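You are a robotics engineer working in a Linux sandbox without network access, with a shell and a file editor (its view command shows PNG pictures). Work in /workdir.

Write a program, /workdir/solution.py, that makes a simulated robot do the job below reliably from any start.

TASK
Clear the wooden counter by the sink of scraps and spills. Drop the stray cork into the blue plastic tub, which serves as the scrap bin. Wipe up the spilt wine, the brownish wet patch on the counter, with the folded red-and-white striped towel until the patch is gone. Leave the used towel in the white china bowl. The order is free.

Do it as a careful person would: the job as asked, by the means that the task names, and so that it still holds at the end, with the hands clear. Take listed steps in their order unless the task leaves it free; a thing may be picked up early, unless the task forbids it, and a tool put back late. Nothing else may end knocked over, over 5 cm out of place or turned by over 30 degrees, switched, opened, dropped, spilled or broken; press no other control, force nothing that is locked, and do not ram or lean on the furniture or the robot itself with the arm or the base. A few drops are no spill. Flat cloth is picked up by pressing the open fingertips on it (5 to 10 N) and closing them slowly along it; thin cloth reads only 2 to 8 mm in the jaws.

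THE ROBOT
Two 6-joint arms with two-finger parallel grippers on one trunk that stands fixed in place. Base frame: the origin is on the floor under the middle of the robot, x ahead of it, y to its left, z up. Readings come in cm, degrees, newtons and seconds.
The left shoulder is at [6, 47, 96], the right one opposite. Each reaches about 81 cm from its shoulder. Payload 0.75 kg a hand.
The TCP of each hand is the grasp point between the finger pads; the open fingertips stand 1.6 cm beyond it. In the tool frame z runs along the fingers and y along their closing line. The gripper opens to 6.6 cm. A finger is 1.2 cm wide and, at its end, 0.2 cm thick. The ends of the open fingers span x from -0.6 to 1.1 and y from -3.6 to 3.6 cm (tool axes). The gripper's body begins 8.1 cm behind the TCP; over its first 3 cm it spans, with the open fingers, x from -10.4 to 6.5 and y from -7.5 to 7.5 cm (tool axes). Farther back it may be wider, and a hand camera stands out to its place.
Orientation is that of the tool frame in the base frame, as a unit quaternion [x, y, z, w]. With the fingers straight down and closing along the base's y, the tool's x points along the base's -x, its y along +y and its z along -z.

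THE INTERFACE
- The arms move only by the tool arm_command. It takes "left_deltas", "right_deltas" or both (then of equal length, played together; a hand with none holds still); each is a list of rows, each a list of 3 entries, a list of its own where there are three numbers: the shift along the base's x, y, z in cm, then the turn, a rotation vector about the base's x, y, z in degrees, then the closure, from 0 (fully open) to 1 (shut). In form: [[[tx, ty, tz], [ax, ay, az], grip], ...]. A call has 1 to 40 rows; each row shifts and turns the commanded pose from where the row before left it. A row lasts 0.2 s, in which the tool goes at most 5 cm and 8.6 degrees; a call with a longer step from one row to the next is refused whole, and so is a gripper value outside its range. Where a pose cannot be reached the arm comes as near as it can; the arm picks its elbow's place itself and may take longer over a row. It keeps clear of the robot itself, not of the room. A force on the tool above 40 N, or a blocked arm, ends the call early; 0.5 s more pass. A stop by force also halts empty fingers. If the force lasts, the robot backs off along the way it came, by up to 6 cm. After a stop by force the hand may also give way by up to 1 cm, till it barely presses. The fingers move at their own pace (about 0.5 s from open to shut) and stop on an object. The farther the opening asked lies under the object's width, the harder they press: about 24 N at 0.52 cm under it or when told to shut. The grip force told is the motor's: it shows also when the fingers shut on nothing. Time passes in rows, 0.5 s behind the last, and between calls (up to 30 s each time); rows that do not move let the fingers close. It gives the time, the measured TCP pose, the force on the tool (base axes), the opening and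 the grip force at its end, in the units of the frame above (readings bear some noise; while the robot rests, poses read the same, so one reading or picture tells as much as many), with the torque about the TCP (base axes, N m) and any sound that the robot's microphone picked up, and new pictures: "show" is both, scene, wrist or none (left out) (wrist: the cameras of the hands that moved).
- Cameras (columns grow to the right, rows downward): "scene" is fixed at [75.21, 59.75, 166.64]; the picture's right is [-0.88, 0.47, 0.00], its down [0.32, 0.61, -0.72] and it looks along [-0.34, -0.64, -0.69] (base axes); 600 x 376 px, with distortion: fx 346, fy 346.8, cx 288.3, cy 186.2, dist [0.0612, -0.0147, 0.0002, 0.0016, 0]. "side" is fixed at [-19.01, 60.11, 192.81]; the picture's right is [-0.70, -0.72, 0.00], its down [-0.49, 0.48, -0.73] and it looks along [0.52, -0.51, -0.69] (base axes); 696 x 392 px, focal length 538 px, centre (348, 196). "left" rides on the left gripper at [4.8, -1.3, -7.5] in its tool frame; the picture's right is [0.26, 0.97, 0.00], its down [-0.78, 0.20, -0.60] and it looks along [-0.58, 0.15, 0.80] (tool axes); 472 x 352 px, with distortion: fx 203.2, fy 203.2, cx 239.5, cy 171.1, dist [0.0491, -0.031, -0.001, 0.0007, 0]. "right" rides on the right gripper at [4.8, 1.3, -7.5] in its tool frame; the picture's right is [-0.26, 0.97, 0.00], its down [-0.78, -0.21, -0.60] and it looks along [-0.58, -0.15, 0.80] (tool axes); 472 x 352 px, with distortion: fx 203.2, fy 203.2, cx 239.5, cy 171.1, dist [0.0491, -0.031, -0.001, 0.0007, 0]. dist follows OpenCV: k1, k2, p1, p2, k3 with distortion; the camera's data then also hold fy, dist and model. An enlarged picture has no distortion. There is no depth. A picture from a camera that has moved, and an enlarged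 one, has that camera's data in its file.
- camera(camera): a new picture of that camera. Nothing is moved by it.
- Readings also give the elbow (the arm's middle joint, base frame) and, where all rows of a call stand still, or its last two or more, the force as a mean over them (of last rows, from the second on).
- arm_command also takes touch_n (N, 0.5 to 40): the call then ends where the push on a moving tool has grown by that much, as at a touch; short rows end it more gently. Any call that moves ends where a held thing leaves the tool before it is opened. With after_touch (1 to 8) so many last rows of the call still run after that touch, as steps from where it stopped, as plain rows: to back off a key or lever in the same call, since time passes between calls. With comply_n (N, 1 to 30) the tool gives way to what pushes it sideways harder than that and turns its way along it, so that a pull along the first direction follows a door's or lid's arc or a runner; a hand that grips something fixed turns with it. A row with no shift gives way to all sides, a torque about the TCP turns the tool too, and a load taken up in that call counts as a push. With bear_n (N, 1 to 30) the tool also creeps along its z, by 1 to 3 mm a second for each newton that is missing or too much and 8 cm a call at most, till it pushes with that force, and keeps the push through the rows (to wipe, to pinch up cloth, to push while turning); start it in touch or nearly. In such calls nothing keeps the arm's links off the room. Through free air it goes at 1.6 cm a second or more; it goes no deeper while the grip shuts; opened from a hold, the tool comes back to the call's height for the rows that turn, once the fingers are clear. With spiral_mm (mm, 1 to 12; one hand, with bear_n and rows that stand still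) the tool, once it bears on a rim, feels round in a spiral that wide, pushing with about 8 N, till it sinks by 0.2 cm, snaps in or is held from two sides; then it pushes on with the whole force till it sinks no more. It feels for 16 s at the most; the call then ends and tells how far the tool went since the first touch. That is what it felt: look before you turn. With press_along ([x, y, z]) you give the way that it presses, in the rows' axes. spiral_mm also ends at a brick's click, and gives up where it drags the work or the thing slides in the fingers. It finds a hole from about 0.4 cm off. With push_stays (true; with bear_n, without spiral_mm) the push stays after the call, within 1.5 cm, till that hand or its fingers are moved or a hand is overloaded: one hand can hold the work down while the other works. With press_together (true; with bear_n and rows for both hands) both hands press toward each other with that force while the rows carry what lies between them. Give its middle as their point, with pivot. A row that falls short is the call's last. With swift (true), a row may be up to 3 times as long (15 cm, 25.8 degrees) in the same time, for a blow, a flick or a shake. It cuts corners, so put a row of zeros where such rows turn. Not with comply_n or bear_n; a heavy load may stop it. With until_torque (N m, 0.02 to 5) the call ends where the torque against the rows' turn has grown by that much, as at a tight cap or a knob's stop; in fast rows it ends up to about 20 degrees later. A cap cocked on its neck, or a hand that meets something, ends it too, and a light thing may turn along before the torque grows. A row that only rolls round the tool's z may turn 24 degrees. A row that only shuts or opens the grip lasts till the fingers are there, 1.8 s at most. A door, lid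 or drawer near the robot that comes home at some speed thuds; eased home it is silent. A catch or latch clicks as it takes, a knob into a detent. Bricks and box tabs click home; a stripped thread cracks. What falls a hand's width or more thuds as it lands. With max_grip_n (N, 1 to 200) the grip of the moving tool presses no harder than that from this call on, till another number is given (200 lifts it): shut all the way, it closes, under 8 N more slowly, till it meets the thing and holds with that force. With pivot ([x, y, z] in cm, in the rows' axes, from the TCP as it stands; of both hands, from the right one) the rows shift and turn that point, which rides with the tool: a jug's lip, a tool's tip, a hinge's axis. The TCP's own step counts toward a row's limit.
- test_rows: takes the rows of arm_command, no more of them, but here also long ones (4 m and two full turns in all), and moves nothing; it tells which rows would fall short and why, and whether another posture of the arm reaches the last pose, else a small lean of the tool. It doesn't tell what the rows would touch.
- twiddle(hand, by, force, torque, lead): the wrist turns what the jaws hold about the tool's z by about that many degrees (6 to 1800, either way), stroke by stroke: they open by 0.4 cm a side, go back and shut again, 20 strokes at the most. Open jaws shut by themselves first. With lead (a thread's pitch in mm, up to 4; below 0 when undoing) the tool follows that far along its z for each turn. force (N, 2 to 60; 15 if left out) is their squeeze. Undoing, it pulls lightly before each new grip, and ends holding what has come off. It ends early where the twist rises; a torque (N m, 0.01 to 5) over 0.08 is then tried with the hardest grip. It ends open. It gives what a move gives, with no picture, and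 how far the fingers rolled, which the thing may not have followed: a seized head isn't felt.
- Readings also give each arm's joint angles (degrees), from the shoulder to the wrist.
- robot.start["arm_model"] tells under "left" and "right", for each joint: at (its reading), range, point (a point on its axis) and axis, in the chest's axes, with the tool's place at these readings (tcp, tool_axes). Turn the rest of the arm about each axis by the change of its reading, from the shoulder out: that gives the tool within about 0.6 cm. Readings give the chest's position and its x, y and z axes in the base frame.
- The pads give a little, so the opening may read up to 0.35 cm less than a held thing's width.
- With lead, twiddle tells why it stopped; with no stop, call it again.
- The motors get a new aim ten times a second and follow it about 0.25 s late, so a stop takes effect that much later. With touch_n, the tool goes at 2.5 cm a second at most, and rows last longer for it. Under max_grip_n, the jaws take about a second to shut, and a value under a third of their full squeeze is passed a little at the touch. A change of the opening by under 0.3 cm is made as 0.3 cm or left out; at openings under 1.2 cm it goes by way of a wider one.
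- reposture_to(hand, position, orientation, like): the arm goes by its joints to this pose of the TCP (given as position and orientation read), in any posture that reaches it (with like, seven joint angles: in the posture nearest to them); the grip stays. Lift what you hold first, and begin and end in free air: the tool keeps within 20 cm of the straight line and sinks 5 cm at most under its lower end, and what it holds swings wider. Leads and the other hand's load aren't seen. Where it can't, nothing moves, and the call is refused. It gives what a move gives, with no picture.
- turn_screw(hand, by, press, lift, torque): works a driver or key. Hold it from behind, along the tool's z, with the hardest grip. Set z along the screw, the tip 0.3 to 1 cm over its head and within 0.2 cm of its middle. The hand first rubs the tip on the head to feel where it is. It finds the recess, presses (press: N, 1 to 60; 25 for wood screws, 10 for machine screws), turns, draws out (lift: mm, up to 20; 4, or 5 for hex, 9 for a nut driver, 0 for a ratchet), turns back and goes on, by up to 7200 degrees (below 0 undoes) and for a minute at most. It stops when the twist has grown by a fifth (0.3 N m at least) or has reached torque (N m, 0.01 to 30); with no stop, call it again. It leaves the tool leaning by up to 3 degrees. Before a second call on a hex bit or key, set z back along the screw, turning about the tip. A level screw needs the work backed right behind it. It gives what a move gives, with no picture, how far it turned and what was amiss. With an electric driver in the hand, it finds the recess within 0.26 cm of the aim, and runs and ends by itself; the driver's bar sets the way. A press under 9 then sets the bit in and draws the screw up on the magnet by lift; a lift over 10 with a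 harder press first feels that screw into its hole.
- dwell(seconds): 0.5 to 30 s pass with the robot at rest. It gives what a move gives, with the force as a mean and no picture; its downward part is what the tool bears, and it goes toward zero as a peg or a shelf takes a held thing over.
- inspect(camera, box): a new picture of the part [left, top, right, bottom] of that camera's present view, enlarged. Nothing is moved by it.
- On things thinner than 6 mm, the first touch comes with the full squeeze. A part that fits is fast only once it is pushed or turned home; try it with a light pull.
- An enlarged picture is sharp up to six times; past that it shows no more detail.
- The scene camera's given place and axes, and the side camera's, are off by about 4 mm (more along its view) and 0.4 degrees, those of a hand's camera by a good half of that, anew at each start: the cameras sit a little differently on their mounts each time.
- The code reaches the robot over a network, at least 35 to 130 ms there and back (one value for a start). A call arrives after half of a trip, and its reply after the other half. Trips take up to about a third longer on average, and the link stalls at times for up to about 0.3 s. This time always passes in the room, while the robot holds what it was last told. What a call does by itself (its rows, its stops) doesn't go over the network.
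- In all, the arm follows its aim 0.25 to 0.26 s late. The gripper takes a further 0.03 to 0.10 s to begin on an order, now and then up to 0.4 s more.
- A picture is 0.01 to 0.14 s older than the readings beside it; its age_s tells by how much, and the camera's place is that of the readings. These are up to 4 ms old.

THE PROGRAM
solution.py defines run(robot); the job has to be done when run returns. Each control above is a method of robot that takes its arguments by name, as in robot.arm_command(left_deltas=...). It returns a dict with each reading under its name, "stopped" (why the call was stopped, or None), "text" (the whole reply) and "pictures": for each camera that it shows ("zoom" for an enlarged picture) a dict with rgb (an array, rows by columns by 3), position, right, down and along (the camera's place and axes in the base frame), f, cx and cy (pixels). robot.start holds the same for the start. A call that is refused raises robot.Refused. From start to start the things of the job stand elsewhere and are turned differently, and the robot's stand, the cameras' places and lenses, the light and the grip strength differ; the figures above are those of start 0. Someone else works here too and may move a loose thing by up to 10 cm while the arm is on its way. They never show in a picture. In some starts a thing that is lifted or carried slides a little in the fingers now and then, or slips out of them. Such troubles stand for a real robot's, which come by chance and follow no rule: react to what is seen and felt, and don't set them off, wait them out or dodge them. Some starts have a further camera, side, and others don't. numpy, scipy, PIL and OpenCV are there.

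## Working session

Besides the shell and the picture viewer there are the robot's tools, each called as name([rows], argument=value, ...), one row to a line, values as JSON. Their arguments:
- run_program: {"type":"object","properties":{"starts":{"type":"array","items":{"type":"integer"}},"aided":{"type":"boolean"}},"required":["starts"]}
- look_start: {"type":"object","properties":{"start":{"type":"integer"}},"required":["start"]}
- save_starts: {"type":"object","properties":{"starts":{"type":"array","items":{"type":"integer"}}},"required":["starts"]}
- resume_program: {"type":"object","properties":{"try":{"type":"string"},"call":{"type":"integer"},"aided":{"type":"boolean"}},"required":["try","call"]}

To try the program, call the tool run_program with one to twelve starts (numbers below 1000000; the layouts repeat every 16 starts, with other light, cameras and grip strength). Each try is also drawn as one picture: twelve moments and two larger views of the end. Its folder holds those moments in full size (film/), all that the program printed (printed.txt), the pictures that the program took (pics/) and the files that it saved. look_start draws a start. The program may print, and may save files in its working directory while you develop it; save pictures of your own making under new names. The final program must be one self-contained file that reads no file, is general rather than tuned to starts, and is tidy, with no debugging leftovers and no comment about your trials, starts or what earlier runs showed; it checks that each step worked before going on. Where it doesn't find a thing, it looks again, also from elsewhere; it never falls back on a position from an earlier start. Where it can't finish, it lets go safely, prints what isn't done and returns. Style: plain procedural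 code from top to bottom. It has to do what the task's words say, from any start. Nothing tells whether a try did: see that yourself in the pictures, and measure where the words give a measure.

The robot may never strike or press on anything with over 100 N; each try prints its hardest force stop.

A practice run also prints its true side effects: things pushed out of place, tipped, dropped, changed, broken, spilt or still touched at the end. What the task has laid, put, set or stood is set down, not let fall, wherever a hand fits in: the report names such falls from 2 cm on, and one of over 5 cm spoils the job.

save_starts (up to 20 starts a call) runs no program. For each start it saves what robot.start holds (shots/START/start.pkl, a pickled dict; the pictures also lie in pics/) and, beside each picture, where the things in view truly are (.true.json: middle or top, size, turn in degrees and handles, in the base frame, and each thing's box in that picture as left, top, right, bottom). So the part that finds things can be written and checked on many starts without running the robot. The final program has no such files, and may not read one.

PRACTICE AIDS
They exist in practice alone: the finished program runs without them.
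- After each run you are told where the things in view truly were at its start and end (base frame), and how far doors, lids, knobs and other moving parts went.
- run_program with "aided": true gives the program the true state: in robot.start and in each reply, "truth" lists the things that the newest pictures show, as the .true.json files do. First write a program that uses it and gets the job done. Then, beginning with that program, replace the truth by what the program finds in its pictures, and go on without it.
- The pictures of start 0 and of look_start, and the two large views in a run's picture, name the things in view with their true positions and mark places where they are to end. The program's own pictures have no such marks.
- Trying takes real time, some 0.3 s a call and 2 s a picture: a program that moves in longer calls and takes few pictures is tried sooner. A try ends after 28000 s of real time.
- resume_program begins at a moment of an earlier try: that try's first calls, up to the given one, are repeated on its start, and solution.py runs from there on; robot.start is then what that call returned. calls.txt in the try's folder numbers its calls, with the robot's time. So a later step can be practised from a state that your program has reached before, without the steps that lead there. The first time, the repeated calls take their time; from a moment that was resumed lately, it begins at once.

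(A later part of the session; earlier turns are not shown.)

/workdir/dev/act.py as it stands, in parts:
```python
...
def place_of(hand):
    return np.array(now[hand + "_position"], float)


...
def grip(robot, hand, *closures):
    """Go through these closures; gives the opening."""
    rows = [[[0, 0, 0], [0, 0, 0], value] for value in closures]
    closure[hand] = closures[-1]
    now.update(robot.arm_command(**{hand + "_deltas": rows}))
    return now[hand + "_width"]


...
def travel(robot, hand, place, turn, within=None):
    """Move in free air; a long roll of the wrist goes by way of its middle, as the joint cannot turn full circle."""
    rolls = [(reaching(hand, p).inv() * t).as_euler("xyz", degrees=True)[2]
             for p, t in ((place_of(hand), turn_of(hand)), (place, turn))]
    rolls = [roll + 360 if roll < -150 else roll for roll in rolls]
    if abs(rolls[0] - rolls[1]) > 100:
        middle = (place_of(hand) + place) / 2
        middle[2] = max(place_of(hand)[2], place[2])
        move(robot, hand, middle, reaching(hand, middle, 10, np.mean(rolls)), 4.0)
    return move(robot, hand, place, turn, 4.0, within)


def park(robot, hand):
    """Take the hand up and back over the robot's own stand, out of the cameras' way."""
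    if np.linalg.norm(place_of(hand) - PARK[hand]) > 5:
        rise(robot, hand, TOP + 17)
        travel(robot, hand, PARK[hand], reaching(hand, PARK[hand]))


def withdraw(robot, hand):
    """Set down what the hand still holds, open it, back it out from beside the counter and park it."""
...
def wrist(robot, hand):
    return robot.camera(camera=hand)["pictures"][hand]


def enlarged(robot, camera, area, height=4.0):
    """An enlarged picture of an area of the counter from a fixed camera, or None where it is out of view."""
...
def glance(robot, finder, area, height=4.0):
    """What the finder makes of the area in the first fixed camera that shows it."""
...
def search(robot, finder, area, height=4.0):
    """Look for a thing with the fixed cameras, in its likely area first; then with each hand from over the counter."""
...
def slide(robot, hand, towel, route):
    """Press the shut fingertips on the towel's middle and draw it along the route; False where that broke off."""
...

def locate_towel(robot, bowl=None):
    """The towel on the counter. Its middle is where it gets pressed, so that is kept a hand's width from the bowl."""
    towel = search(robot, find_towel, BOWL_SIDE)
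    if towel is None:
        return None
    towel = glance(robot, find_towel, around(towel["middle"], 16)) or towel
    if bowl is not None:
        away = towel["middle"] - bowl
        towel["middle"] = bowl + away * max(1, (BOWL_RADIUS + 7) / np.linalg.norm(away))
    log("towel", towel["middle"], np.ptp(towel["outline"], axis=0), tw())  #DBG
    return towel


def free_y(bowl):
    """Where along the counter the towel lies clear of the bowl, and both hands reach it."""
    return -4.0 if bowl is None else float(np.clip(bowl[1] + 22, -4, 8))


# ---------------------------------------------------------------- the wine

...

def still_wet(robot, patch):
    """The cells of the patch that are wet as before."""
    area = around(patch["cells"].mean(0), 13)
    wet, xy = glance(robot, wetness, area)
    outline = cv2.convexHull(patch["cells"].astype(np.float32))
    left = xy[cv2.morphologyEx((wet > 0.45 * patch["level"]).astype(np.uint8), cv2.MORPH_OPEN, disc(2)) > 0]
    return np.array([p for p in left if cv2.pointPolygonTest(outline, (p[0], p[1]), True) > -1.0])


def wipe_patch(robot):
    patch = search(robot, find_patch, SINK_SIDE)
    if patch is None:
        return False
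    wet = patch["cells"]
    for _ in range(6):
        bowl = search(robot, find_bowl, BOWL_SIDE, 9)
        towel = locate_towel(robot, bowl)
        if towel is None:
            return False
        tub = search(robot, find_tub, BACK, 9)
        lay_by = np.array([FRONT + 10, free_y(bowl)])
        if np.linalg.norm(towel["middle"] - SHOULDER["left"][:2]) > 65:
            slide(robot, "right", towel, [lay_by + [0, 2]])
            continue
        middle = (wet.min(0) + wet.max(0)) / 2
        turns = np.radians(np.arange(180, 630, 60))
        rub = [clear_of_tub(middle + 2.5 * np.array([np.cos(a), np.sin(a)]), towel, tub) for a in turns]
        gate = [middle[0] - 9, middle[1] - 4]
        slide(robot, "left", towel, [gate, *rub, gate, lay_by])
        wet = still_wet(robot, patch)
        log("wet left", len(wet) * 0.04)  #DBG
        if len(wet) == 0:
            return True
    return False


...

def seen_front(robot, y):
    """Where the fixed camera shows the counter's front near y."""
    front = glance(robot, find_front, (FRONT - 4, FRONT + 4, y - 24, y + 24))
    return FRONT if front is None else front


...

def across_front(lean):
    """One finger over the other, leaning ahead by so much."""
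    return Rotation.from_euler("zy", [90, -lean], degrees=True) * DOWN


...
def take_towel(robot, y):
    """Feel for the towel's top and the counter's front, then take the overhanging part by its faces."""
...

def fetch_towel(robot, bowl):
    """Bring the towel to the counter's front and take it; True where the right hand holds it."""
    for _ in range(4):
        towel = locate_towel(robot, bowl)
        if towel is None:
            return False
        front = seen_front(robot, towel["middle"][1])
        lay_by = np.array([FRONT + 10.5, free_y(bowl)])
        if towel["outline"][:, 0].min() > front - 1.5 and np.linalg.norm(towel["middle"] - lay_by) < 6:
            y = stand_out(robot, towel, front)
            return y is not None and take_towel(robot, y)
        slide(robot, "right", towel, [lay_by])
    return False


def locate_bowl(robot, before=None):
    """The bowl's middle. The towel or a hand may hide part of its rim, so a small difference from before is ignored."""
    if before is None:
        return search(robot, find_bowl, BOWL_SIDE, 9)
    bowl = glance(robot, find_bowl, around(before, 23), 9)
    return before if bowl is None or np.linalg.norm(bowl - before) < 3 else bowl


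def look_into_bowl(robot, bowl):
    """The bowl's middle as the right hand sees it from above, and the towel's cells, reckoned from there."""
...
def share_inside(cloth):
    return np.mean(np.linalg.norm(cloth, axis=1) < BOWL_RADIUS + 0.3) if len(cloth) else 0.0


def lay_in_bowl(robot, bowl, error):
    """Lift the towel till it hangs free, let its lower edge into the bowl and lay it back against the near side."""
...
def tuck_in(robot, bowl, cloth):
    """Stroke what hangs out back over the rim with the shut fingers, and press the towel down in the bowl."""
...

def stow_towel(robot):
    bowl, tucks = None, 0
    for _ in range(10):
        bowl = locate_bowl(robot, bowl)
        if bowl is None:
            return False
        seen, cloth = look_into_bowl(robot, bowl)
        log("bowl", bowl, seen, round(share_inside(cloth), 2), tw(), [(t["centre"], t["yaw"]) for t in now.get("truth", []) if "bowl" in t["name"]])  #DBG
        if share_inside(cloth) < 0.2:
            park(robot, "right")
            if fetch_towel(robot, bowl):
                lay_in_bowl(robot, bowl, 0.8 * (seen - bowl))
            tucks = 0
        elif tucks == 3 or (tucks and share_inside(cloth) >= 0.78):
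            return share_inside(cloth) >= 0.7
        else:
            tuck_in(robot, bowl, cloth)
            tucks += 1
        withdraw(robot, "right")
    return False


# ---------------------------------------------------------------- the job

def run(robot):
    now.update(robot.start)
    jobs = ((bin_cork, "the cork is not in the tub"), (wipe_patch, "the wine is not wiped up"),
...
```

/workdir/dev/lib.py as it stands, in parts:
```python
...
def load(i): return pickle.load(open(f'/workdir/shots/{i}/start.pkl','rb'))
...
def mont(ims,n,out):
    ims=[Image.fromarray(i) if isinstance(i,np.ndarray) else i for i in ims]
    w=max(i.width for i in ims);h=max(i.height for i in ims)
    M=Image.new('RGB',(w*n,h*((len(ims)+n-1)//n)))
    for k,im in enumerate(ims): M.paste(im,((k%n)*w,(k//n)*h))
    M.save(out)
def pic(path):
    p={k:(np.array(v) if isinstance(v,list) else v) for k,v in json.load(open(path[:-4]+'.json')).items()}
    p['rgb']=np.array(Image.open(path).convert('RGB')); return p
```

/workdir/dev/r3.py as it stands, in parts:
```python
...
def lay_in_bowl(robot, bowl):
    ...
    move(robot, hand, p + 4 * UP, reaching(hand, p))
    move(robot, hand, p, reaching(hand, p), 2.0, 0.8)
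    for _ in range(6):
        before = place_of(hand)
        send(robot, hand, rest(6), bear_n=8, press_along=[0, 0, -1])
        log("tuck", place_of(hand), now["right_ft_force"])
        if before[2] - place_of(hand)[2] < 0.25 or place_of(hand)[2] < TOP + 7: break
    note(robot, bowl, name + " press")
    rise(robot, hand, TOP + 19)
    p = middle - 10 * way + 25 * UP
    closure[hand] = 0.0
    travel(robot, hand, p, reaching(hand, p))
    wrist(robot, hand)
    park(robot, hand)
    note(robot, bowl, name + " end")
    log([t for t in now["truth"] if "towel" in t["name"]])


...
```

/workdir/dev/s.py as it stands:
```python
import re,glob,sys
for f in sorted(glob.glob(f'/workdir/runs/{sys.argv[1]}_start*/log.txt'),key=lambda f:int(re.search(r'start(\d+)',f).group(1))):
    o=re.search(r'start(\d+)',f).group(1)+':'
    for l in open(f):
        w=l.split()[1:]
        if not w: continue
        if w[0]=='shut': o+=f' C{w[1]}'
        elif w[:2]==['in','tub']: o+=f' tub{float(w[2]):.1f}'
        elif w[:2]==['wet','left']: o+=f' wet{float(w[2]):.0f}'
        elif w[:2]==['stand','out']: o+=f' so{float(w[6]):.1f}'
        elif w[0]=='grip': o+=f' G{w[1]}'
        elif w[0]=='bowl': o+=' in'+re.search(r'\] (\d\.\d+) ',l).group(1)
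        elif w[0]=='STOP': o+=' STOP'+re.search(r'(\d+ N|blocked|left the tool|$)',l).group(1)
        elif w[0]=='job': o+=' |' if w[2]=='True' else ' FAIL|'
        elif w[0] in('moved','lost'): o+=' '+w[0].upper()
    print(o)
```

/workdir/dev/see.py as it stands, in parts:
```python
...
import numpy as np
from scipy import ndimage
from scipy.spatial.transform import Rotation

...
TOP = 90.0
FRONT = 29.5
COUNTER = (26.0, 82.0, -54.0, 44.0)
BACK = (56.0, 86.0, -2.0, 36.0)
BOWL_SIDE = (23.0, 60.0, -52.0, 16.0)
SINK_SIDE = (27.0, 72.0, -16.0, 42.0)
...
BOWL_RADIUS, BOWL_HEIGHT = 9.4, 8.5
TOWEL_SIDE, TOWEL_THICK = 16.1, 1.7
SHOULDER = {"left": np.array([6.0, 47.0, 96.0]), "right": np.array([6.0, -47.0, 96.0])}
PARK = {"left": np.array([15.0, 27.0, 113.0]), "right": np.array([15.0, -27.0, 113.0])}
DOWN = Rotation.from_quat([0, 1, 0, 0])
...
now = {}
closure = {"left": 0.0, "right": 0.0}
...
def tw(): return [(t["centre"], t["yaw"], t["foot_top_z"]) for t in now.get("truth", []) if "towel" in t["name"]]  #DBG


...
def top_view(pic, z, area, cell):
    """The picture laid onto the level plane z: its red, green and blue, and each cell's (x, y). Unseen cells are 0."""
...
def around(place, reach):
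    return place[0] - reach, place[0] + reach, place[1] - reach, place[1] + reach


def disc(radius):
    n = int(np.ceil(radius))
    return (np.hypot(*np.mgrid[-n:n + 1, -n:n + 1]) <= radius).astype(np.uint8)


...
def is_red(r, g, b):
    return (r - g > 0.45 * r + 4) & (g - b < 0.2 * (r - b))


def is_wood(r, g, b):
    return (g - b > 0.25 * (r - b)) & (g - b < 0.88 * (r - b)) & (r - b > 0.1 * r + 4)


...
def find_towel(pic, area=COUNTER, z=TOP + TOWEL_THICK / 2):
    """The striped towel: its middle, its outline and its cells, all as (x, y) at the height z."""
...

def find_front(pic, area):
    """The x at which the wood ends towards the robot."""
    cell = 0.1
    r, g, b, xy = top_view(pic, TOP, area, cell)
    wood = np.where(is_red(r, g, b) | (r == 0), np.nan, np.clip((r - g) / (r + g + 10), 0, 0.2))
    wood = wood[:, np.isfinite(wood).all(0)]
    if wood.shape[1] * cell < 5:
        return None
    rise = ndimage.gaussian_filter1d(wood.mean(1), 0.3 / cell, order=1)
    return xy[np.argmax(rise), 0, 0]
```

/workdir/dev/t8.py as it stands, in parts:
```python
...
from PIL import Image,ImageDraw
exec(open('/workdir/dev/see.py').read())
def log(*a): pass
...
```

View /workdir/dev/m1.png

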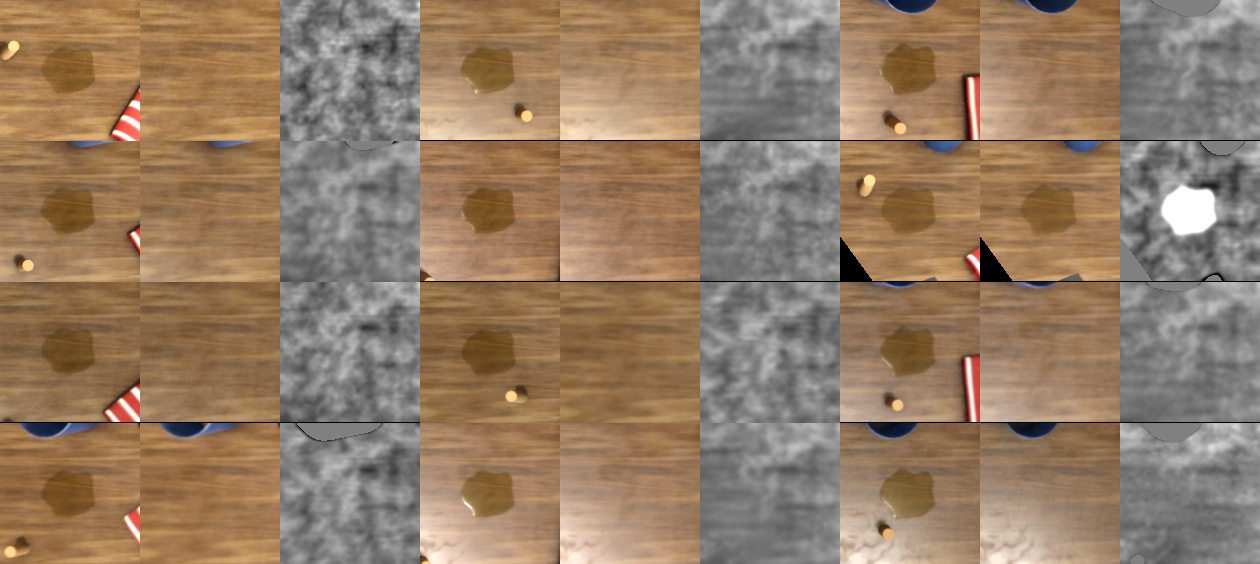

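```bash
cd /workdir && python3 - <<'EOF'
t=open('dev/see.py').read()
t=t.replace('''PARK = {"left": np.array([15.0, 27.0, 113.0]), "right": np.array([15.0, -27.0, 113.0])}''','''PARK = {"left": np.array([3.0, 26.0, 104.0]), "right": np.array([3.0, -26.0, 104.0])}''')
t=t.replace("BOWL_SIDE = (23.0, 60.0, -52.0, 16.0)","BOWL_SIDE = (23.0, 60.0, -52.0, 20.0)")
i=t.index('def find_front')
t=t[:i]+'''def find_front(pic, y):
    """The x at which the wood ends towards the robot, near y."""
    cell = 0.1
    r, g, b, xy = top_view(pic, TOP, (FRONT - 4, FRONT + 4, y - 24, y + 24), cell)
    wood = np.where(is_red(r, g, b) | (r == 0), np.nan, np.clip((r - g) / (r + g + 10), 0, 0.2))
    wood = wood[:, np.isfinite(wood).all(0) & is_wood(r, g, b)[-10:].all(0)]
    if wood.shape[1] * cell < 5:
        return None
    rise = ndimage.gaussian_filter1d(wood.mean(1), 0.3 / cell, order=1) / cell
    find_front.rise = rise.max(), wood.shape[1] * cell  #DBG
    return xy[np.argmax(rise), 0, 0]


def find_towel_and_front(pic, area):
    """The towel, with the counter's front as the same picture shows it."""
    towel = find_towel(pic, area)
    front = towel and find_front(pic, towel["middle"][1])
    return front and {**towel, "front": front}


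def find_flat_towel(pic, area):
    """The same, but only where all of the towel shows."""
    towel = find_towel_and_front(pic, area)
    return towel if towel and cv2.contourArea(towel["outline"]) > 0.9 * TOWEL_SIDE ** 2 else None
'''
open('dev/see.py','w').write(t)
EOF
python3 - <<'EOF'
import re,glob,numpy as np,sys,json
sys.path.insert(0,'/workdir/dev')
from lib import pic
exec(open('/workdir/dev/see.py').read())
def log(*a): pass
for d in sorted(glob.glob('/workdir/runs/022_start*')):
    z=sorted(glob.glob(d+'/pics/*_zoom.png'))
    t=find_flat_towel(pic(z[1]),BOWL_SIDE)
    old=re.search(r'stand out (\S+)',open(d+'/log.txt').read()).group(1)[:4]
    print(d[-2:],old,t and round(t['front'],1),np.round(find_front.rise,2).tolist(),end=' | ')
print()
for d in sorted(glob.glob('/workdir/runs/023_start*')):
    z=sorted(glob.glob(d+'/pics/*_zoom.png')); n=2 if glob.glob(d+'/pics/000_side.png') else 1
    for f in [d+'/pics/000_scene.png']+z[-n:]:
        find_front.rise=(0,0)
        t=find_front(pic(f),-4)
        print(d[-2:],t and round(t,1),np.round(find_front.rise,2).tolist(),end=' | ')
    print()
d='/workdir/runs/023_start42'
for f in sorted(glob.glob(d+'/pics/*_zoom.png'))[2:14]:
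    t=find_towel_and_front(pic(f),BOWL_SIDE); print(f[-12:-9],t and (round(t['front'],1),int(cv2.contourArea(t['outline']))),np.round(find_front.rise,2).tolist(),end=' | ')
EOF
```

```text
t0 29.8 29.5 [0.04, 40.2] | 11 29.5 29.7 [0.06, 37.6] | 12 29.3 29.1 [0.04, 41.5] | 13 29.8 29.5 [0.05, 48.0] | 14 29.1 29.1 [0.04, 36.4] | t2 28.7 28.7 [0.03, 33.8] | 23 29.0 28.8 [0.03, 32.6] | 26 28.7 28.6 [0.04, 28.4] | t4 29.0 29.0 [0.07, 33.7] | t5 29.4 29.1 [0.03, 48.0] | t7 29.5 29.6 [0.07, 33.7] | t9 29.4 29.6 [0.07, 32.9] | 
32 27.4 [0.04, 39.2] | 32 29.4 [0.02, 48.0] | 32 29.6 [0.06, 41.7] | 
33 29.5 [0.04, 36.0] | 33 29.8 [0.05, 48.0] | 33 29.2 [0.05, 36.9] | 
35 27.4 [0.04, 43.5] | 35 27.7 [0.05, 48.0] | 35 28.9 [0.04, 48.0] | 
38 29.0 [0.04, 48.0] | 38 29.2 [0.06, 48.0] | 38 27.5 [0.02, 48.0] | 
40 29.4 [0.04, 38.9] | 40 29.6 [0.05, 48.0] | 40 29.4 [0.09, 48.0] | 
42 26.5 [0.04, 23.1] | 42 26.5 [0.02, 15.3] | 42 28.4 [0.05, 48.0] | 
47 32.3 [0.02, 30.9] | 47 29.3 [0.06, 48.0] | 47 28.7 [0.04, 45.8] | 
49 28.1 [0.03, 35.0] | 49 28.4 [0.04, 38.7] | 49 28.1 [0.03, 47.6] | 
51 28.6 [0.03, 48.0] | 51 29.0 [0.04, 47.5] | 51 29.0 [0.06, 48.0] | 
54 28.9 [0.03, 48.0] | 54 28.9 [0.03, 43.3] | 54 29.4 [0.06, 48.0] | 
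56 28.3 [0.02, 35.3] | 56 28.7 [0.03, 48.0] | 56 28.9 [0.06, 44.7] | 
62 27.8 [0.02, 29.4] | 62 28.3 [0.03, 44.5] | 62 29.1 [0.05, 44.8] | 
050 (np.float64(31.6), 229) [0.02, 10.4] | 051 (np.float64(29.3), 229) [0.02, 22.2] | 052 (np.float64(29.4), 228) [0.02, 22.5] | 053 (np.float64(29.2), 230) [0.02, 22.2] | 054 None [0.02, 22.2] | 061 (np.float64(26.7), 39) [0.03, 19.1] | 068 None [0.03, 19.1] | 069 (np.float64(29.2), 143) [0.02, 11.0] | 070 (np.float64(29.3), 143) [0.02, 11.1] | 071 (np.float64(29.1), 143) [0.02, 9.5] | 072 None [0.02, 9.5] | 079 (np.float64(26.7), 110) [0.04, 26.0] | 
```

```bash
cd /workdir && python3 - <<'EOF'
t=open('dev/see.py').read()
i=t.index('def find_front')
t=t[:i]+'''def find_flat_towel(pic, area):
    """The towel, but only where as much of it shows as when it lies flat in plain view."""
    towel = find_towel(pic, area)
    return towel if towel and cv2.contourArea(towel["outline"]) > 0.9 * TOWEL_SIDE ** 2 else None


def find_margin(pic, area):
    """How far behind the counter's front the towel begins, in a picture from above."""
    towel = find_towel(pic, area)
    if towel is None:
        return None
    cell, y = 0.1, towel["middle"][1]
    r, g, b, xy = top_view(pic, TOP, (FRONT - 6, FRONT + 6, y - 18, y + 18), cell)
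    rise = ndimage.gaussian_filter(np.clip((r - g) / (r + g + 10), 0, 0.2), (3, 5), order=(1, 0)) / cell
    rise[cv2.dilate((is_red(r, g, b) | (r == 0)).astype(np.uint8), disc(1.2 / cell)) > 0] = 0
    edge = xy[rise.argmax(0), np.arange(rise.shape[1])][rise.max(0) > 0.03]
    if len(edge) * cell < 8:
        return None
    slope, offset = stats.siegelslopes(edge[:, 0], edge[:, 1])
    log("edge", len(edge), round(slope, 3), round(slope * y + offset, 1), (np.abs(edge[:, 0] - slope * edge[:, 1] - offset) < 0.4).mean().round(2))  #DBG
    return np.min(towel["outline"][:, 0] - slope * towel["outline"][:, 1] - offset)
'''
t=t.replace("from scipy import ndimage\n","from scipy import ndimage, stats\n")
open('dev/see.py','w').write(t)
s=open('dev/act.py').read()
s=s.replace('''        rise(robot, hand, TOP + 17)
        travel(robot, hand, PARK[hand]''','''        rise(robot, hand, TOP + 19)
        travel(robot, hand, PARK[hand]''')
i=s.index('def locate_towel'); j=s.index('# ---------------------------------------------------------------- the wine')
s=s[:i]+'''def locate_towel(robot, bowl):
    """The towel on the counter. Its middle is where it gets pressed, so that is kept a hand's width from the bowl."""
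    towel = search(robot, find_flat_towel, BOWL_SIDE) or search(robot, find_towel, COUNTER)
    if towel is not None and bowl is not None:
        away = towel["middle"] - bowl
        towel["middle"] = bowl + away * max(1, (BOWL_RADIUS + 7) / np.linalg.norm(away))
    log("towel", towel and (towel["middle"], int(cv2.contourArea(towel["outline"]))), tw())  #DBG
    return towel


def lay_by(bowl):
    """A place near the counter's front where the towel lies clear of the bowl and both hands reach it."""
    return np.array([FRONT + 11.5, -4.0 if bowl is None else np.clip(bowl[1] + 22, -4, 8)])


'''+s[j:]
s=s.replace('''        lay_by = np.array([FRONT + 10, free_y(bowl)])
''','').replace('[lay_by + [0, 2]]','[lay_by(bowl) + [0, 2]]').replace('gate, lay_by])','gate, lay_by(bowl)])')
i=s.index('def still_wet'); j=s.index('def wipe_patch')
s=s[:i]+'''def still_wet(robot, patch):
    """The cells of the patch that are as wet as before, or that the towel still hides."""
    middle, outline = patch["cells"].mean(0), cv2.convexHull(patch["cells"].astype(np.float32))
    wet, xy = glance(robot, wetness, around(middle, 13))
    wet = xy[cv2.morphologyEx((wet > 0.45 * patch["level"]).astype(np.uint8), cv2.MORPH_OPEN, disc(2)) > 0]
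    towel = glance(robot, find_towel, around(middle, 13))
    hidden = [] if towel is None else towel["cells"]
    return np.array([p for cells, depth in ((wet, -1.0), (hidden, 2.0)) for p in cells
                     if cv2.pointPolygonTest(outline, (p[0], p[1]), True) > depth])


'''+s[j:]
s=s.replace('''def wipe_patch(robot):
''','''def wipe_patch(robot):
    """Rub the towel round over the patch; True once the patch has been seen gone."""
''')
i=s.index('def seen_front'); j=s.index('def across_front')
s=s[:i]+'''def measure_margin(robot, towel):
    """Look down at the counter's front with the right hand, from two places if need be, for the towel's margin."""
    closure["right"] = 0.0
    for x, height in ((6.5, 25), (9.5, 29)):
        spot = np.array([FRONT + x, towel["middle"][1], TOP + height])
        travel(robot, "right", spot, Rotation.from_euler("y", 12, degrees=True) * DOWN)
        margin = find_margin(wrist(robot, "right"), around(towel["middle"], 20))
        if margin is not None:
            return margin
    return None


def stand_out(robot, towel, margin):
    """Slide the towel until enough of it stands out over the counter's front; gives the y at which to take it.

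    What stands out may droop, so it is reckoned by how far the towel's rear end has moved."""
    outline = towel["outline"] - towel["middle"]
    depth, behind = np.ptp(outline[:, 0]), outline[:, 0].max()
    lead = outline[outline[:, 0] < outline[:, 0].min() + 1.0, 1]
    goal = towel["middle"][0] + behind - margin - min(3.6 + 0.17 * max(depth - TOWEL_SIDE, 0), depth / 3.5)
    for _ in range(5):
        rear = towel["outline"][:, 0].max()
        log("stand out", margin, rear, depth, goal, rear - goal, tw())  #DBG
        if abs(rear - goal) < 0.6:
            return towel["middle"][1] + np.clip(0, lead.min(), lead.max())
        towel["middle"][0] = rear - behind + 0.5
        if not slide(robot, "right", towel, [towel["middle"] + [0.92 * (goal - rear), 0]]):
            return None
        towel = glance(robot, find_towel, around(towel["middle"], 22))
        if towel is None:
            return None
    return None


'''+s[j:]
i=s.index('def fetch_towel'); j=s.index('def locate_bowl')
s=s[:i]+'''def fetch_towel(robot, towel, bowl):
    """Take the towel from the counter's front, or bring it a step nearer to that; True where the hand holds it."""
    if np.linalg.norm(towel["middle"] - lay_by(bowl)) < 6:
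        margin = measure_margin(robot, towel)
        if margin is not None and margin > -2.5:
            y = stand_out(robot, towel, margin)
            return y is not None and take_towel(robot, y)
    slide(robot, "right", towel, [lay_by(bowl)])
    return False


'''+s[j:]
i=s.index('def stow_towel'); j=s.index('# ---------------------------------------------------------------- the job')
s=s[:i]+'''def stow_towel(robot):
    """Lay the towel in the bowl and tuck it in; True once it has been seen to lie inside."""
    bowl, tucks = None, 0
    for _ in range(14):
        bowl = locate_bowl(robot, bowl)
        if bowl is None:
            return False
        seen, cloth = look_into_bowl(robot, bowl)
        log("bowl", bowl, seen, round(share_inside(cloth), 2), tw(), [(t["centre"], t["yaw"]) for t in now.get("truth", []) if "bowl" in t["name"]])  #DBG
        if share_inside(cloth) < 0.2:
            park(robot, "right")
            towel, tucks = locate_towel(robot, bowl), 0
            if towel is None:
                return False
            if fetch_towel(robot, towel, bowl):
                lay_in_bowl(robot, bowl, 0.8 * (seen - bowl))
        elif tucks == 3 or (tucks and share_inside(cloth) >= 0.78):
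            return share_inside(cloth) >= 0.7
        else:
            tuck_in(robot, bowl, cloth)
            tucks += 1
        withdraw(robot, "right")
    return False


'''+s[j:]
open('dev/act.py','w').write(s)
EOF
cat dev/see.py dev/act.py > solution.py; python3 -c "import solution"; grep -n "free_y\|seen_front\|find_front" solution.py
```

```text
(no output)
```

run_program(starts=[42,32,35,2,16,22,1003,40], aided=true)

```text
start 42: the program ran to its end; ended at 222 s after 161 calls; force stops 0; side effects: none; picture: runs/024_start42/film.png
truly, at the start (base frame, cm): cork middle [55.9, 23.9, 91.3], turned -88.0 degrees; food tub middle [67.7, 8.6, 94.0], turned -154.0 degrees; folded tea towel middle [39.7, -6.3, 90.8], turned -57.0 degrees; china bowl middle [40.0, -32.9, 94.3], turned -90.0 degrees
truly, at the end (base frame, cm): cork middle [66.7, 9.7, 91.6], turned -127.0 degrees; food tub middle [67.7, 8.6, 94.0], turned -154.0 degrees; folded tea towel middle [38.3, -30.4, 96.0], turned -22.0 degrees; china bowl middle [39.8, -33.0, 94.3], turned -94.0 degrees
truly, parts that move: cold tap turns from 0 (shut) to 90 (open) degrees: 0 at the start, 0 to 0 on the way, 0 at the end

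start 32: the program ran to its end; ended at 231 s after 159 calls; force stops 0; side effects: none; picture: runs/024_start32/film.png
truly, at the start (base frame, cm): cork middle [55.1, 32.9, 91.3], turned -58.0 degrees; food tub middle [74.5, 21.7, 94.0], turned -111.0 degrees; folded tea towel middle [40.7, 1.2, 90.8], turned -33.0 degrees; china bowl middle [43.7, -25.0, 94.3], turned -90.0 degrees; bagged parcel middle [65.1, -38.3, 98.0], turned -90.0 degrees
truly, at the end (base frame, cm): cork middle [72.9, 21.8, 91.6], turned -119.0 degrees; food tub middle [74.5, 21.7, 94.0], turned -111.0 degrees; folded tea towel middle [43.2, -26.6, 96.3], turned 42.0 degrees; china bowl middle [43.7, -25.0, 94.3], turned -90.0 degrees
truly, parts that move: cold tap turns from 0 (shut) to 90 (open) degrees: 0 at the start, 0 to 0 on the way, 0 at the end

start 35: the program ran to its end; ended at 252 s after 173 calls; force stops 0; side effects: none; picture: runs/024_start35/film.png
truly, at the start (base frame, cm): cork middle [41.6, 13.6, 91.3], turned -131.0 degrees; food tub middle [69.5, 15.7, 94.0], turned -16.0 degrees; folded tea towel middle [43.1, -8.5, 90.8], turned 93.0 degrees; china bowl middle [40.0, -36.8, 94.3], turned -90.0 degrees
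truly, at the end (base frame, cm): cork middle [68.2, 16.2, 91.6], turned -120.0 degrees; food tub middle [69.5, 15.7, 94.0], turned -16.0 degrees; folded tea towel middle [39.1, -37.9, 96.6], turned 114.0 degrees; china bowl middle [39.8, -36.8, 94.3], turned -93.0 degrees
truly, parts that move: cold tap turns from 0 (shut) to 90 (open) degrees: 0 at the start, 0 to 0 on the way, 0 at the end

start 2: the program ran to its end; ended at 225 s after 163 calls; force stops 0; side effects: none; picture: runs/024_start2/film.png
truly, at the start (base frame, cm): cork middle [48.6, 29.1, 91.3], turned 110.0 degrees; food tub middle [74.4, 20.4, 94.0], turned 1.0 degrees; folded tea towel middle [37.1, 0.9, 90.8], turned -90.0 degrees; china bowl middle [42.5, -25.0, 94.3], turned -90.0 degrees; bagged parcel middle [63.9, -38.3, 98.0], turned -90.0 degrees
truly, at the end (base frame, cm): cork middle [73.0, 20.3, 91.6], turned 61.0 degrees; food tub middle [74.4, 20.4, 94.0], turned 1.0 degrees; folded tea towel middle [40.8, -26.1, 96.4], turned -66.0 degrees; china bowl middle [42.4, -25.1, 94.3], turned -92.0 degrees
truly, parts that move: cold tap turns from 0 (shut) to 90 (open) degrees: 0 at the start, 0 to 0 on the way, 0 at the end

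start 16: the program ran to its end; ended at 222 s after 161 calls; force stops 0; side effects: none; picture: runs/024_start16/film.png
truly, at the start (base frame, cm): cork middle [55.1, 32.9, 91.3], turned -58.0 degrees; food tub middle [74.5, 21.7, 94.0], turned -111.0 degrees; folded tea towel middle [40.7, 1.2, 90.8], turned -33.0 degrees; china bowl middle [43.7, -25.0, 94.3], turned -90.0 degrees; bagged parcel middle [65.1, -38.3, 98.0], turned -90.0 degrees
truly, at the end (base frame, cm): cork middle [73.0, 22.2, 91.6], turned -133.0 degrees; food tub middle [74.5, 21.7, 94.0], turned -111.0 degrees; folded tea towel middle [41.3, -24.4, 96.0], turned 1.0 degrees; china bowl middle [43.7, -25.0, 94.3], turned -90.0 degrees
truly, parts that move: cold tap turns from 0 (shut) to 90 (open) degrees: 0 at the start, 0 to 0 on the way, 0 at the end

start 22: the program ran to its end; ended at 297 s after 214 calls; force stops 1, the hardest at 40 N; side effects: none; picture: runs/024_start22/film.png
truly, at the start (base frame, cm): cork middle [41.0, 24.3, 91.3], turned -104.0 degrees; food tub middle [68.9, 12.3, 94.0], turned -137.0 degrees; folded tea towel middle [44.5, -7.2, 90.8], turned 123.0 degrees; china bowl middle [42.0, -30.0, 94.3], turned -90.0 degrees; bagged parcel middle [63.4, -43.3, 98.0], turned -90.0 degrees
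truly, at the end (base frame, cm): cork middle [66.8, 12.6, 91.6], turned -125.0 degrees; food tub middle [68.9, 12.3, 94.0], turned -137.0 degrees; folded tea towel middle [40.3, -28.6, 94.9], turned 125.0 degrees; china bowl middle [42.0, -30.0, 94.3], turned -90.0 degrees
truly, parts that move: cold tap turns from 0 (shut) to 90 (open) degrees: 0 at the start, 0 to 0 on the way, 0 at the end

start 1003: the program ran to its end; ended at 258 s after 193 calls; force stops 0; side effects: none; picture: runs/024_start1003/film.png
truly, at the start (base frame, cm): cork middle [33.7, 8.9, 91.3], turned 117.0 degrees; food tub middle [66.3, 19.9, 94.0], turned 5.0 degrees; folded tea towel middle [39.5, -10.6, 90.8], turned 139.0 degrees; china bowl middle [40.0, -36.9, 94.3], turned -90.0 degrees
truly, at the end (base frame, cm): cork middle [68.1, 18.3, 91.6], turned -106.0 degrees; food tub middle [66.3, 19.9, 94.0], turned 5.0 degrees; folded tea towel middle [38.4, -34.4, 97.6], turned 170.0 degrees; china bowl middle [40.0, -36.9, 94.3], turned -90.0 degrees
truly, parts that move: cold tap turns from 0 (shut) to 90 (open) degrees: 0 at the start, 0 to 0 on the way, 0 at the end; hot tap turns from 0 (shut) to 90 (open) degrees: 0 at the start, 0 to 0 on the way, 0 at the end

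start 40: the program ran to its end; ended at 242 s after 176 calls; force stops 0; side effects: none; picture: runs/024_start40/film.png
truly, at the start (base frame, cm): cork middle [38.3, 23.4, 91.3], turned 162.0 degrees; food tub middle [74.7, 18.6, 94.0], turned 133.0 degrees; folded tea towel middle [41.0, -12.2, 90.8], turned 79.0 degrees; china bowl middle [39.1, -35.0, 94.3], turned -90.0 degrees
truly, at the end (base frame, cm): cork middle [73.0, 18.2, 91.6], turned -105.0 degrees; food tub middle [74.7, 18.6, 94.0], turned 133.0 degrees; folded tea towel middle [39.0, -35.6, 95.6], turned 116.0 degrees; china bowl middle [39.1, -35.0, 94.3], turned -90.0 degrees
truly, parts that move: cold tap turns from 0 (shut) to 90 (open) degrees: 0 at the start, 0 to 0 on the way, 0 at the end; hot tap turns from 0 (shut) to 90 (open) degrees: 0 at the start, 0 to 0 on the way, 0 at the end
```

```bash
cd /workdir && python3 dev/s.py 024; for s in 42 32 35 2 16 22 1003 40; do echo "$s $(grep -E ' edge ' runs/024_start$s/log.txt | cut -c8-) $(grep -E 'stand out' runs/024_start$s/log.txt | head -1 | awk '{printf "margin %.1f depth %.1f true x %s", $4,$6,$9}') | $(grep -E 'felt' runs/024_start$s/log.txt | awk '{printf "felt %.1f %.1f", $3,$4}') $(grep ' grip ' runs/024_start$s/log.txt | cut -c13-)"; done; grep -B14 -A12 STOP runs/024_start22/log.txt | grep -v cork | cut -c1-150
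```

```text
2: C2.21 tub7.8 | wet0 | in0.0 so7.6 so0.3 G1.72 in1.0 in1.0 |
16: C2.27 tub9.2 | wet0 | in0.0 so6.9 so0.0 G1.71 in0.96 in1.0 |
22: C2.31 STOPleft the tool C2.31 tub8.8 | wet0 | in0.0 STOP40 N so5.5 so0.7 so0.3 G1.71 in1.0 in1.0 |
32: C2.36 tub8.0 | wet0 | in0.01 so6.2 so-0.3 G1.82 in1.0 in1.0 |
35: C2.39 tub7.7 | wet0 | in0.0 so7.6 so0.3 G1.75 in1.0 in1.0 |
40: C2.36 tub8.2 | wet0 | in0.0 so6.7 so-0.4 G1.74 in1.0 in1.0 |
42: C2.37 tub8.4 | wet0 | in0.0 so5.8 so-0.3 G2.19 in0.87 in0.98 |
1003: C2.36 tub5.8 | wet0 | in0.0 so5.2 so0.3 G1.72 in0.99 in0.95 |
42 edge 360 -0.032 30.4 0.64 margin 1.2 depth 22.0 true x [([40.9, | felt 93.1 29.4 2.19 [28.8 -4.1 92.4] [([35.6, -3.4, 91.6], -49.0, [89.5, 93.6])]
32 edge 360 0.018 28.6 0.64 margin 1.7 depth 21.5 true x [([41.0, | felt 91.6 29.6 1.82 [29.  -2.2 91.2] [([35.1, -3.1, 91.9], -35.0, [89.5, 94.4])]
35 edge 360 0.054 29.4 0.69 margin 3.8 depth 17.5 true x [([41.6, | felt 91.8 29.5 1.75 [28.9 -3.3 91.6] [([34.4, -4.1, 91.6], 95.0, [89.9, 93.3])]
2 edge 336 -0.029 28.4 0.91 margin 3.7 depth 17.7 true x [([40.9, | felt 91.6 29.8 1.72 [29.2 -4.1 91.3] [([34.0, -3.4, 91.4], -86.0, [89.5, 93.4])]
16 edge 360 0.024 28.6 0.66 margin 2.5 depth 20.8 true x [([41.6, | felt 91.6 29.6 1.71 [29.1 -4.3 91.3] [([35.1, -3.0, 91.5], -29.0, [89.4, 93.6])]
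22 edge 360 0.0 28.2 0.7 margin 1.1 depth 21.1 true x [([40.6, | felt 91.2 29.1 1.71 [28.5 -4.4 90.8] [([35.2, -4.9, 91.7], 133.0, [89.6, 93.8])]
1003 edge 360 -0.045 28.3 0.65 margin 0.8 depth 20.9 true x [([40.3, | felt 91.4 29.4 1.72 [28.9 -4.8 91.1] [([35.4, -3.8, 91.5], 146.0, [89.4, 93.6])]
40 edge 360 0.0 28.5 0.75 margin 3.0 depth 17.1 true x [([40.2, | felt 92.3 30.9 1.74 [30.5 -3.7 92. ] [([33.9, -4.8, 91.7], 90.0, [89.4, 94.0])]
  11.6 aim [40.8 24.2] [ 41.2  24.  105.8]
  13.8 aim [40.9 24.3] [ 40.8  24.2 100.7]
  15.9 aim [41.1 24.4] [40.8 24.2 96.5]
  19.7 touch left [41.1 24.4 92.7] [1.3, 0.2, 5.8]
  21.5 touch left [41.2 24.4 91.9] [-0.4, -0.6, 6.3]
  23.3 touch left [41.2 24.4 91.8] [-2.4, 2.2, 5.8]
  25.7 shut 2.31 [41.2 24.4 91.7]
  27.6 STOP left 27.6 [41.  24.5 95. ] stopped in row 3 (left hand): the held thing left the tool; the commanded pose is now the measured one
  41.0 aim [40.6 23.8] [ 41.   23.6 105.8]
  43.2 aim [40.7 23.9] [ 40.7  23.8 100.7]
  45.3 aim [40.8 23.9] [40.7 23.8 96.5]
  49.1 touch left [40.8 23.9 92.9] [0.5, -2.2, 6.3]
  50.9 touch left [40.8 23.9 92.2] [0.7, -1.0, 5.8]
  52.7 touch left [40.8 23.9 91.8] [-1.4, 0.3, 10.5]
  54.5 touch left [40.9 23.9 91.8] [-2.6, 1.0, 9.8]
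  56.8 shut 2.31 [41.  23.9 91.6]
--
 125.2 drag [50.9 12.9] [51.  14.5 93.4] [-13.3, 9.3, 9.6] [([50.4, 12.4, 90.8], 130.0, [89.9, 91.8])]
 126.9 drag [53.4 12.9] [52.8 13.3 93.4] [-17.3, 11.5, 11.8] [([52.1, 11.2, 90.8], 129.0, [89.9, 91.7])]
 128.7 drag [53.2 15.3] [52.5 14.4 93.4] [9.8, -14.2, 11.6] [([51.8, 12.2, 90.8], 130.0, [89.9, 91.7])]
 130.9 drag [53.4 17.2] [52.8 17.4 93.4] [6.1, -12.1, 13.0] [([52.1, 14.9, 90.8], 132.0, [89.9, 91.7])]
 132.7 drag [50.9 17.2] [51.2 19.  93.4] [15.4, -9.2, 12.1] [([50.7, 16.5, 90.8], 133.0, [89.9, 91.7])]
 135.3 drag [49.7 15. ] [49.6 16.8 93.4] [-1.6, 8.8, 9.1] [([49.3, 14.6, 90.8], 133.0, [89.9, 91.7])]
 137.6 drag [50.9 12.9] [50.  13.  93.5] [-11.5, 13.9, 12.1] [([49.8, 11.1, 90.8], 132.0, [89.9, 91.7])]
 141.8 drag [43.2 11. ] [43.2 11.  93.5] [15.6, -6.9, 11.6] [([43.3, 9.3, 90.8], 134.0, [89.9, 91.7])]
 149.0 drag [41.2 -4.1] [40.3 -3.3 93.5] [-7.6, 17.9, 10.0] [([40.8, -4.2, 90.8], 131.0, [89.9, 91.7])]
 149.8 drag [41.2 -4.1] [40.3 -3.6 93.5] [-8.4, 14.7, 11.8] [([40.7, -4.4, 90.8], 131.0, [89.9, 91.7])]
 157.2 wet left 0.0
 157.2 job wipe_patch True
 162.2 bowl [ 42.  -29.5] [ 41.8 -28.8] 0.0 [([40.6, -4.5, 90.8], 131.0, [89.9, 91.7])] [([42.0, -30.0, 94.3], -90.0)]
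 164.7 towel (array([41., -4.]), 250) [([40.6, -4.5, 90.8], 131.0, [89.9, 91.7])]
 168.2 STOP right 168.2 [ 29.8  -7.5 112.1] stopped in row 12 (right hand): the force on the tool passed its limit at 40 N (the readings are from afte
 168.2 edge 360 0.0 28.2 0.7
 168.2 stand out 1.082585144042902 51.35 21.14999771118164 45.80891371917731 5.541084754943782 [([40.6, -4.5, 90.8], 131.0, [89.9, 91.7])]
 174.9 touch right [41.2 -4.4 94.5] [4.0, 4.4, 4.9]
 176.7 touch right [41.2 -4.3 93.7] [4.8, 6.6, 15.4]
 178.5 touch right [41.2 -4.3 93.7] [4.0, 4.8, 13.0]
 181.4 drag [36.5 -3.9] [37.7 -4.6 93.6] [0.5, -11.1, 10.6] [([37.4, -5.0, 90.8], 133.0, [89.9, 91.7])]
 182.8 drag [36.5 -3.9] [36.6 -4.3 93.5] [0.1, -12.9, 10.7] [([36.4, -4.9, 90.8], 133.0, [89.9, 91.7])]
 189.9 stand out 1.082585144042902 46.532585 21.14999771118164 45.80891371917731 0.7236714248656568 [([35.6, -4.8, 90.8], 133.0, [89.9, 91.7])]
 196.6 touch right [36.7 -4.5 93.6] [3.2, 2.8, 9.5]
 198.4 touch right [36.7 -4.5 93.5] [0.9, 2.9, 9.7]
 199.7 drag [36.1 -4.4] [36.4 -4.7 93.5] [-4.9, -10.1, 1.9] [([35.4, -4.9, 90.8], 133.0, [89.9, 91.7])]
 200.5 drag [36.1 -4.4] [36.3 -4.7 93.5] [-6.5, -14.3, 4.5] [([35.3, -4.9, 90.8], 133.0, [89.9, 91.7])]
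```

```bash
cd /workdir && python3 - <<'EOF'
import sys,glob; sys.path.insert(0,'/workdir/dev')
from lib import *
ims=[]
for s,k in ((42,1),(2,1),(40,1),(1003,1),(1003,-2),(1003,-1)):
    r=sorted(glob.glob(f'/workdir/runs/024_start{s}/pics/*_right.png'))[1:]
    im=Image.open(r[k]).convert('RGB'); im.thumbnail((400,300)); ImageDraw.Draw(im).text((3,3),f'{s}',fill=(255,255,0)); ims.append(im)
z=sorted(glob.glob(f'/workdir/runs/024_start1003/pics/*_zoom.png'))
for f in z[-5:-3]:
    im=Image.open(f).convert('RGB'); im.thumbnail((400,300)); ims.append(im)
mont(ims,4,'/workdir/dev/m1.png')
EOF
tail -12 runs/024_start1003/log.txt | cut -c1-190
```

```text
 177.4 touch right [32.2 -4.1 92.6] [-0.8, 2.9, 5.2]
 179.2 touch right [32.2 -4.1 92.1] [-2.9, 1.5, 11.0]
 181.0 touch right [32.2 -4.1 92.1] [-1.9, 3.9, 8.9]
 190.5 touch right [ 27.9 -17.   88. ] [-2.7, -10.1, 4.3]
 192.2 touch right [ 28. -17.  88.] [-9.1, -11.9, 8.0]
 192.2 felt 91.40620009557496 29.419246902688503
 204.0 grip 1.72 [28.9 -4.8 91.1] [([35.4, -3.8, 91.5], 146.0, [89.4, 93.6])]
 222.6 release [ 34.8 -37.7 104.4] 1.69 [([39.6, -37.0, 97.7], 156.0, [89.0, 106.4])]
 232.9 bowl [ 39.8 -37. ] [ 40.2 -36. ] 0.99 [([38.3, -36.2, 97.1], 168.0, [89.2, 105.1])] [([40.0, -36.9, 94.3], -90.0)]
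 236.4 tuck [ 38.  -36.5 104.5] [([38.3, -36.2, 97.1], 168.0, [89.2, 105.1])]
 255.1 bowl [ 39.8 -37. ] [ 40.5 -36.2] 0.95 [([38.4, -34.4, 97.6], 170.0, [89.1, 106.1])] [([40.0, -36.9, 94.3], -90.0)]
 257.8 job stow_towel True
```

View /workdir/dev/m1.png

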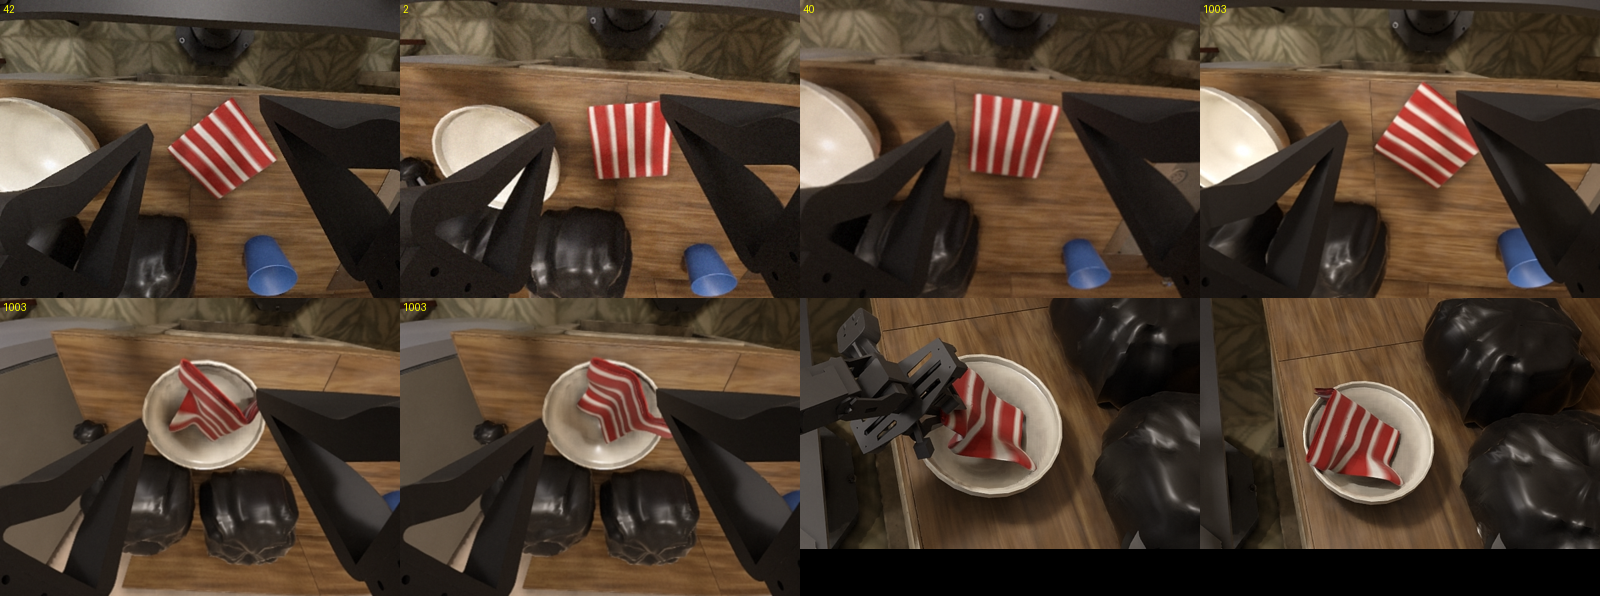

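```bash
cd /workdir && python3 - <<'EOF'
s=open('dev/act.py').read()
s=s.replace('''    for x, height in ((6.5, 25), (9.5, 29)):
        spot = np.array([FRONT + x, towel["middle"][1], TOP + height])
        travel(robot, "right", spot, Rotation.from_euler("y", 12, degrees=True) * DOWN)
''','''    for x, aside, height in ((6, 11, 20), (8, 16, 22)):
        spot = np.array([FRONT + x, towel["middle"][1] - aside, TOP + height])
        travel(robot, "right", spot, Rotation.from_euler("yx", [8, 32], degrees=True) * DOWN)
''')
s=s.replace('''    return move(robot, hand, place, turn, 4.0, within)
''','''    return move(robot, hand, place, turn, 4.0, within) or move(robot, hand, place, turn, 1.5, within)
''')
open('dev/act.py','w').write(s)
open('dev/r4.py','w').write('''

_move, _lay = move, lay_in_bowl
state = {"n": None}


def move(robot, hand, *a, **k):
    ok = _move(robot, hand, *a, **k)
    if state["n"] is not None:
        state["n"] -= 1
        if state["n"] == 0:
            grip(robot, hand, 0.3, 0.3, 0.3, 1.0, 1.0, 1.0); log("lost", place_of(hand), tw())
    return ok


def lay_in_bowl(robot, bowl, error):
    if state["n"] is None:
        state["n"] = state["when"]
        if state["when"] > 3:
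            state["n"] = -1
            a = state["when"] * 1.3
            error = error + 6.5 * np.array([np.cos(a), np.sin(a)])
    _lay(robot, bowl, error)


def run(robot):
    now.update(robot.start)
    state["when"] = 1 + int(np.sum(robot.start["pictures"]["scene"]["rgb"][0, :9].astype(int))) % 7
    log("when", state["when"])
    park(robot, "left"); park(robot, "right")
    log("job", "stow", stow_towel(robot))
    withdraw(robot, "right")
    enlarged(robot, "scene", (28, 60, -48, 16))
''')
EOF
cat dev/see.py dev/act.py dev/r4.py > solution.py; python3 -c "
import sys; sys.path.insert(0,'dev')
from lib import *
for s in range(32): print(s,1+int(np.sum(load(s)['pictures']['scene']['rgb'][0,:9].astype(int)))%7,end='; ')"
```

```text
0 4; 1 7; 2 5; 3 4; 4 7; 5 5; 6 1; 7 4; 8 2; 9 6; 10 1; 11 1; 12 2; 13 4; 14 4; 15 2; 16 6; 17 7; 18 1; 19 7; 20 6; 21 6; 22 2; 23 7; 24 2; 25 7; 26 1; 27 2; 28 2; 29 7; 30 3; 31 6; 
```

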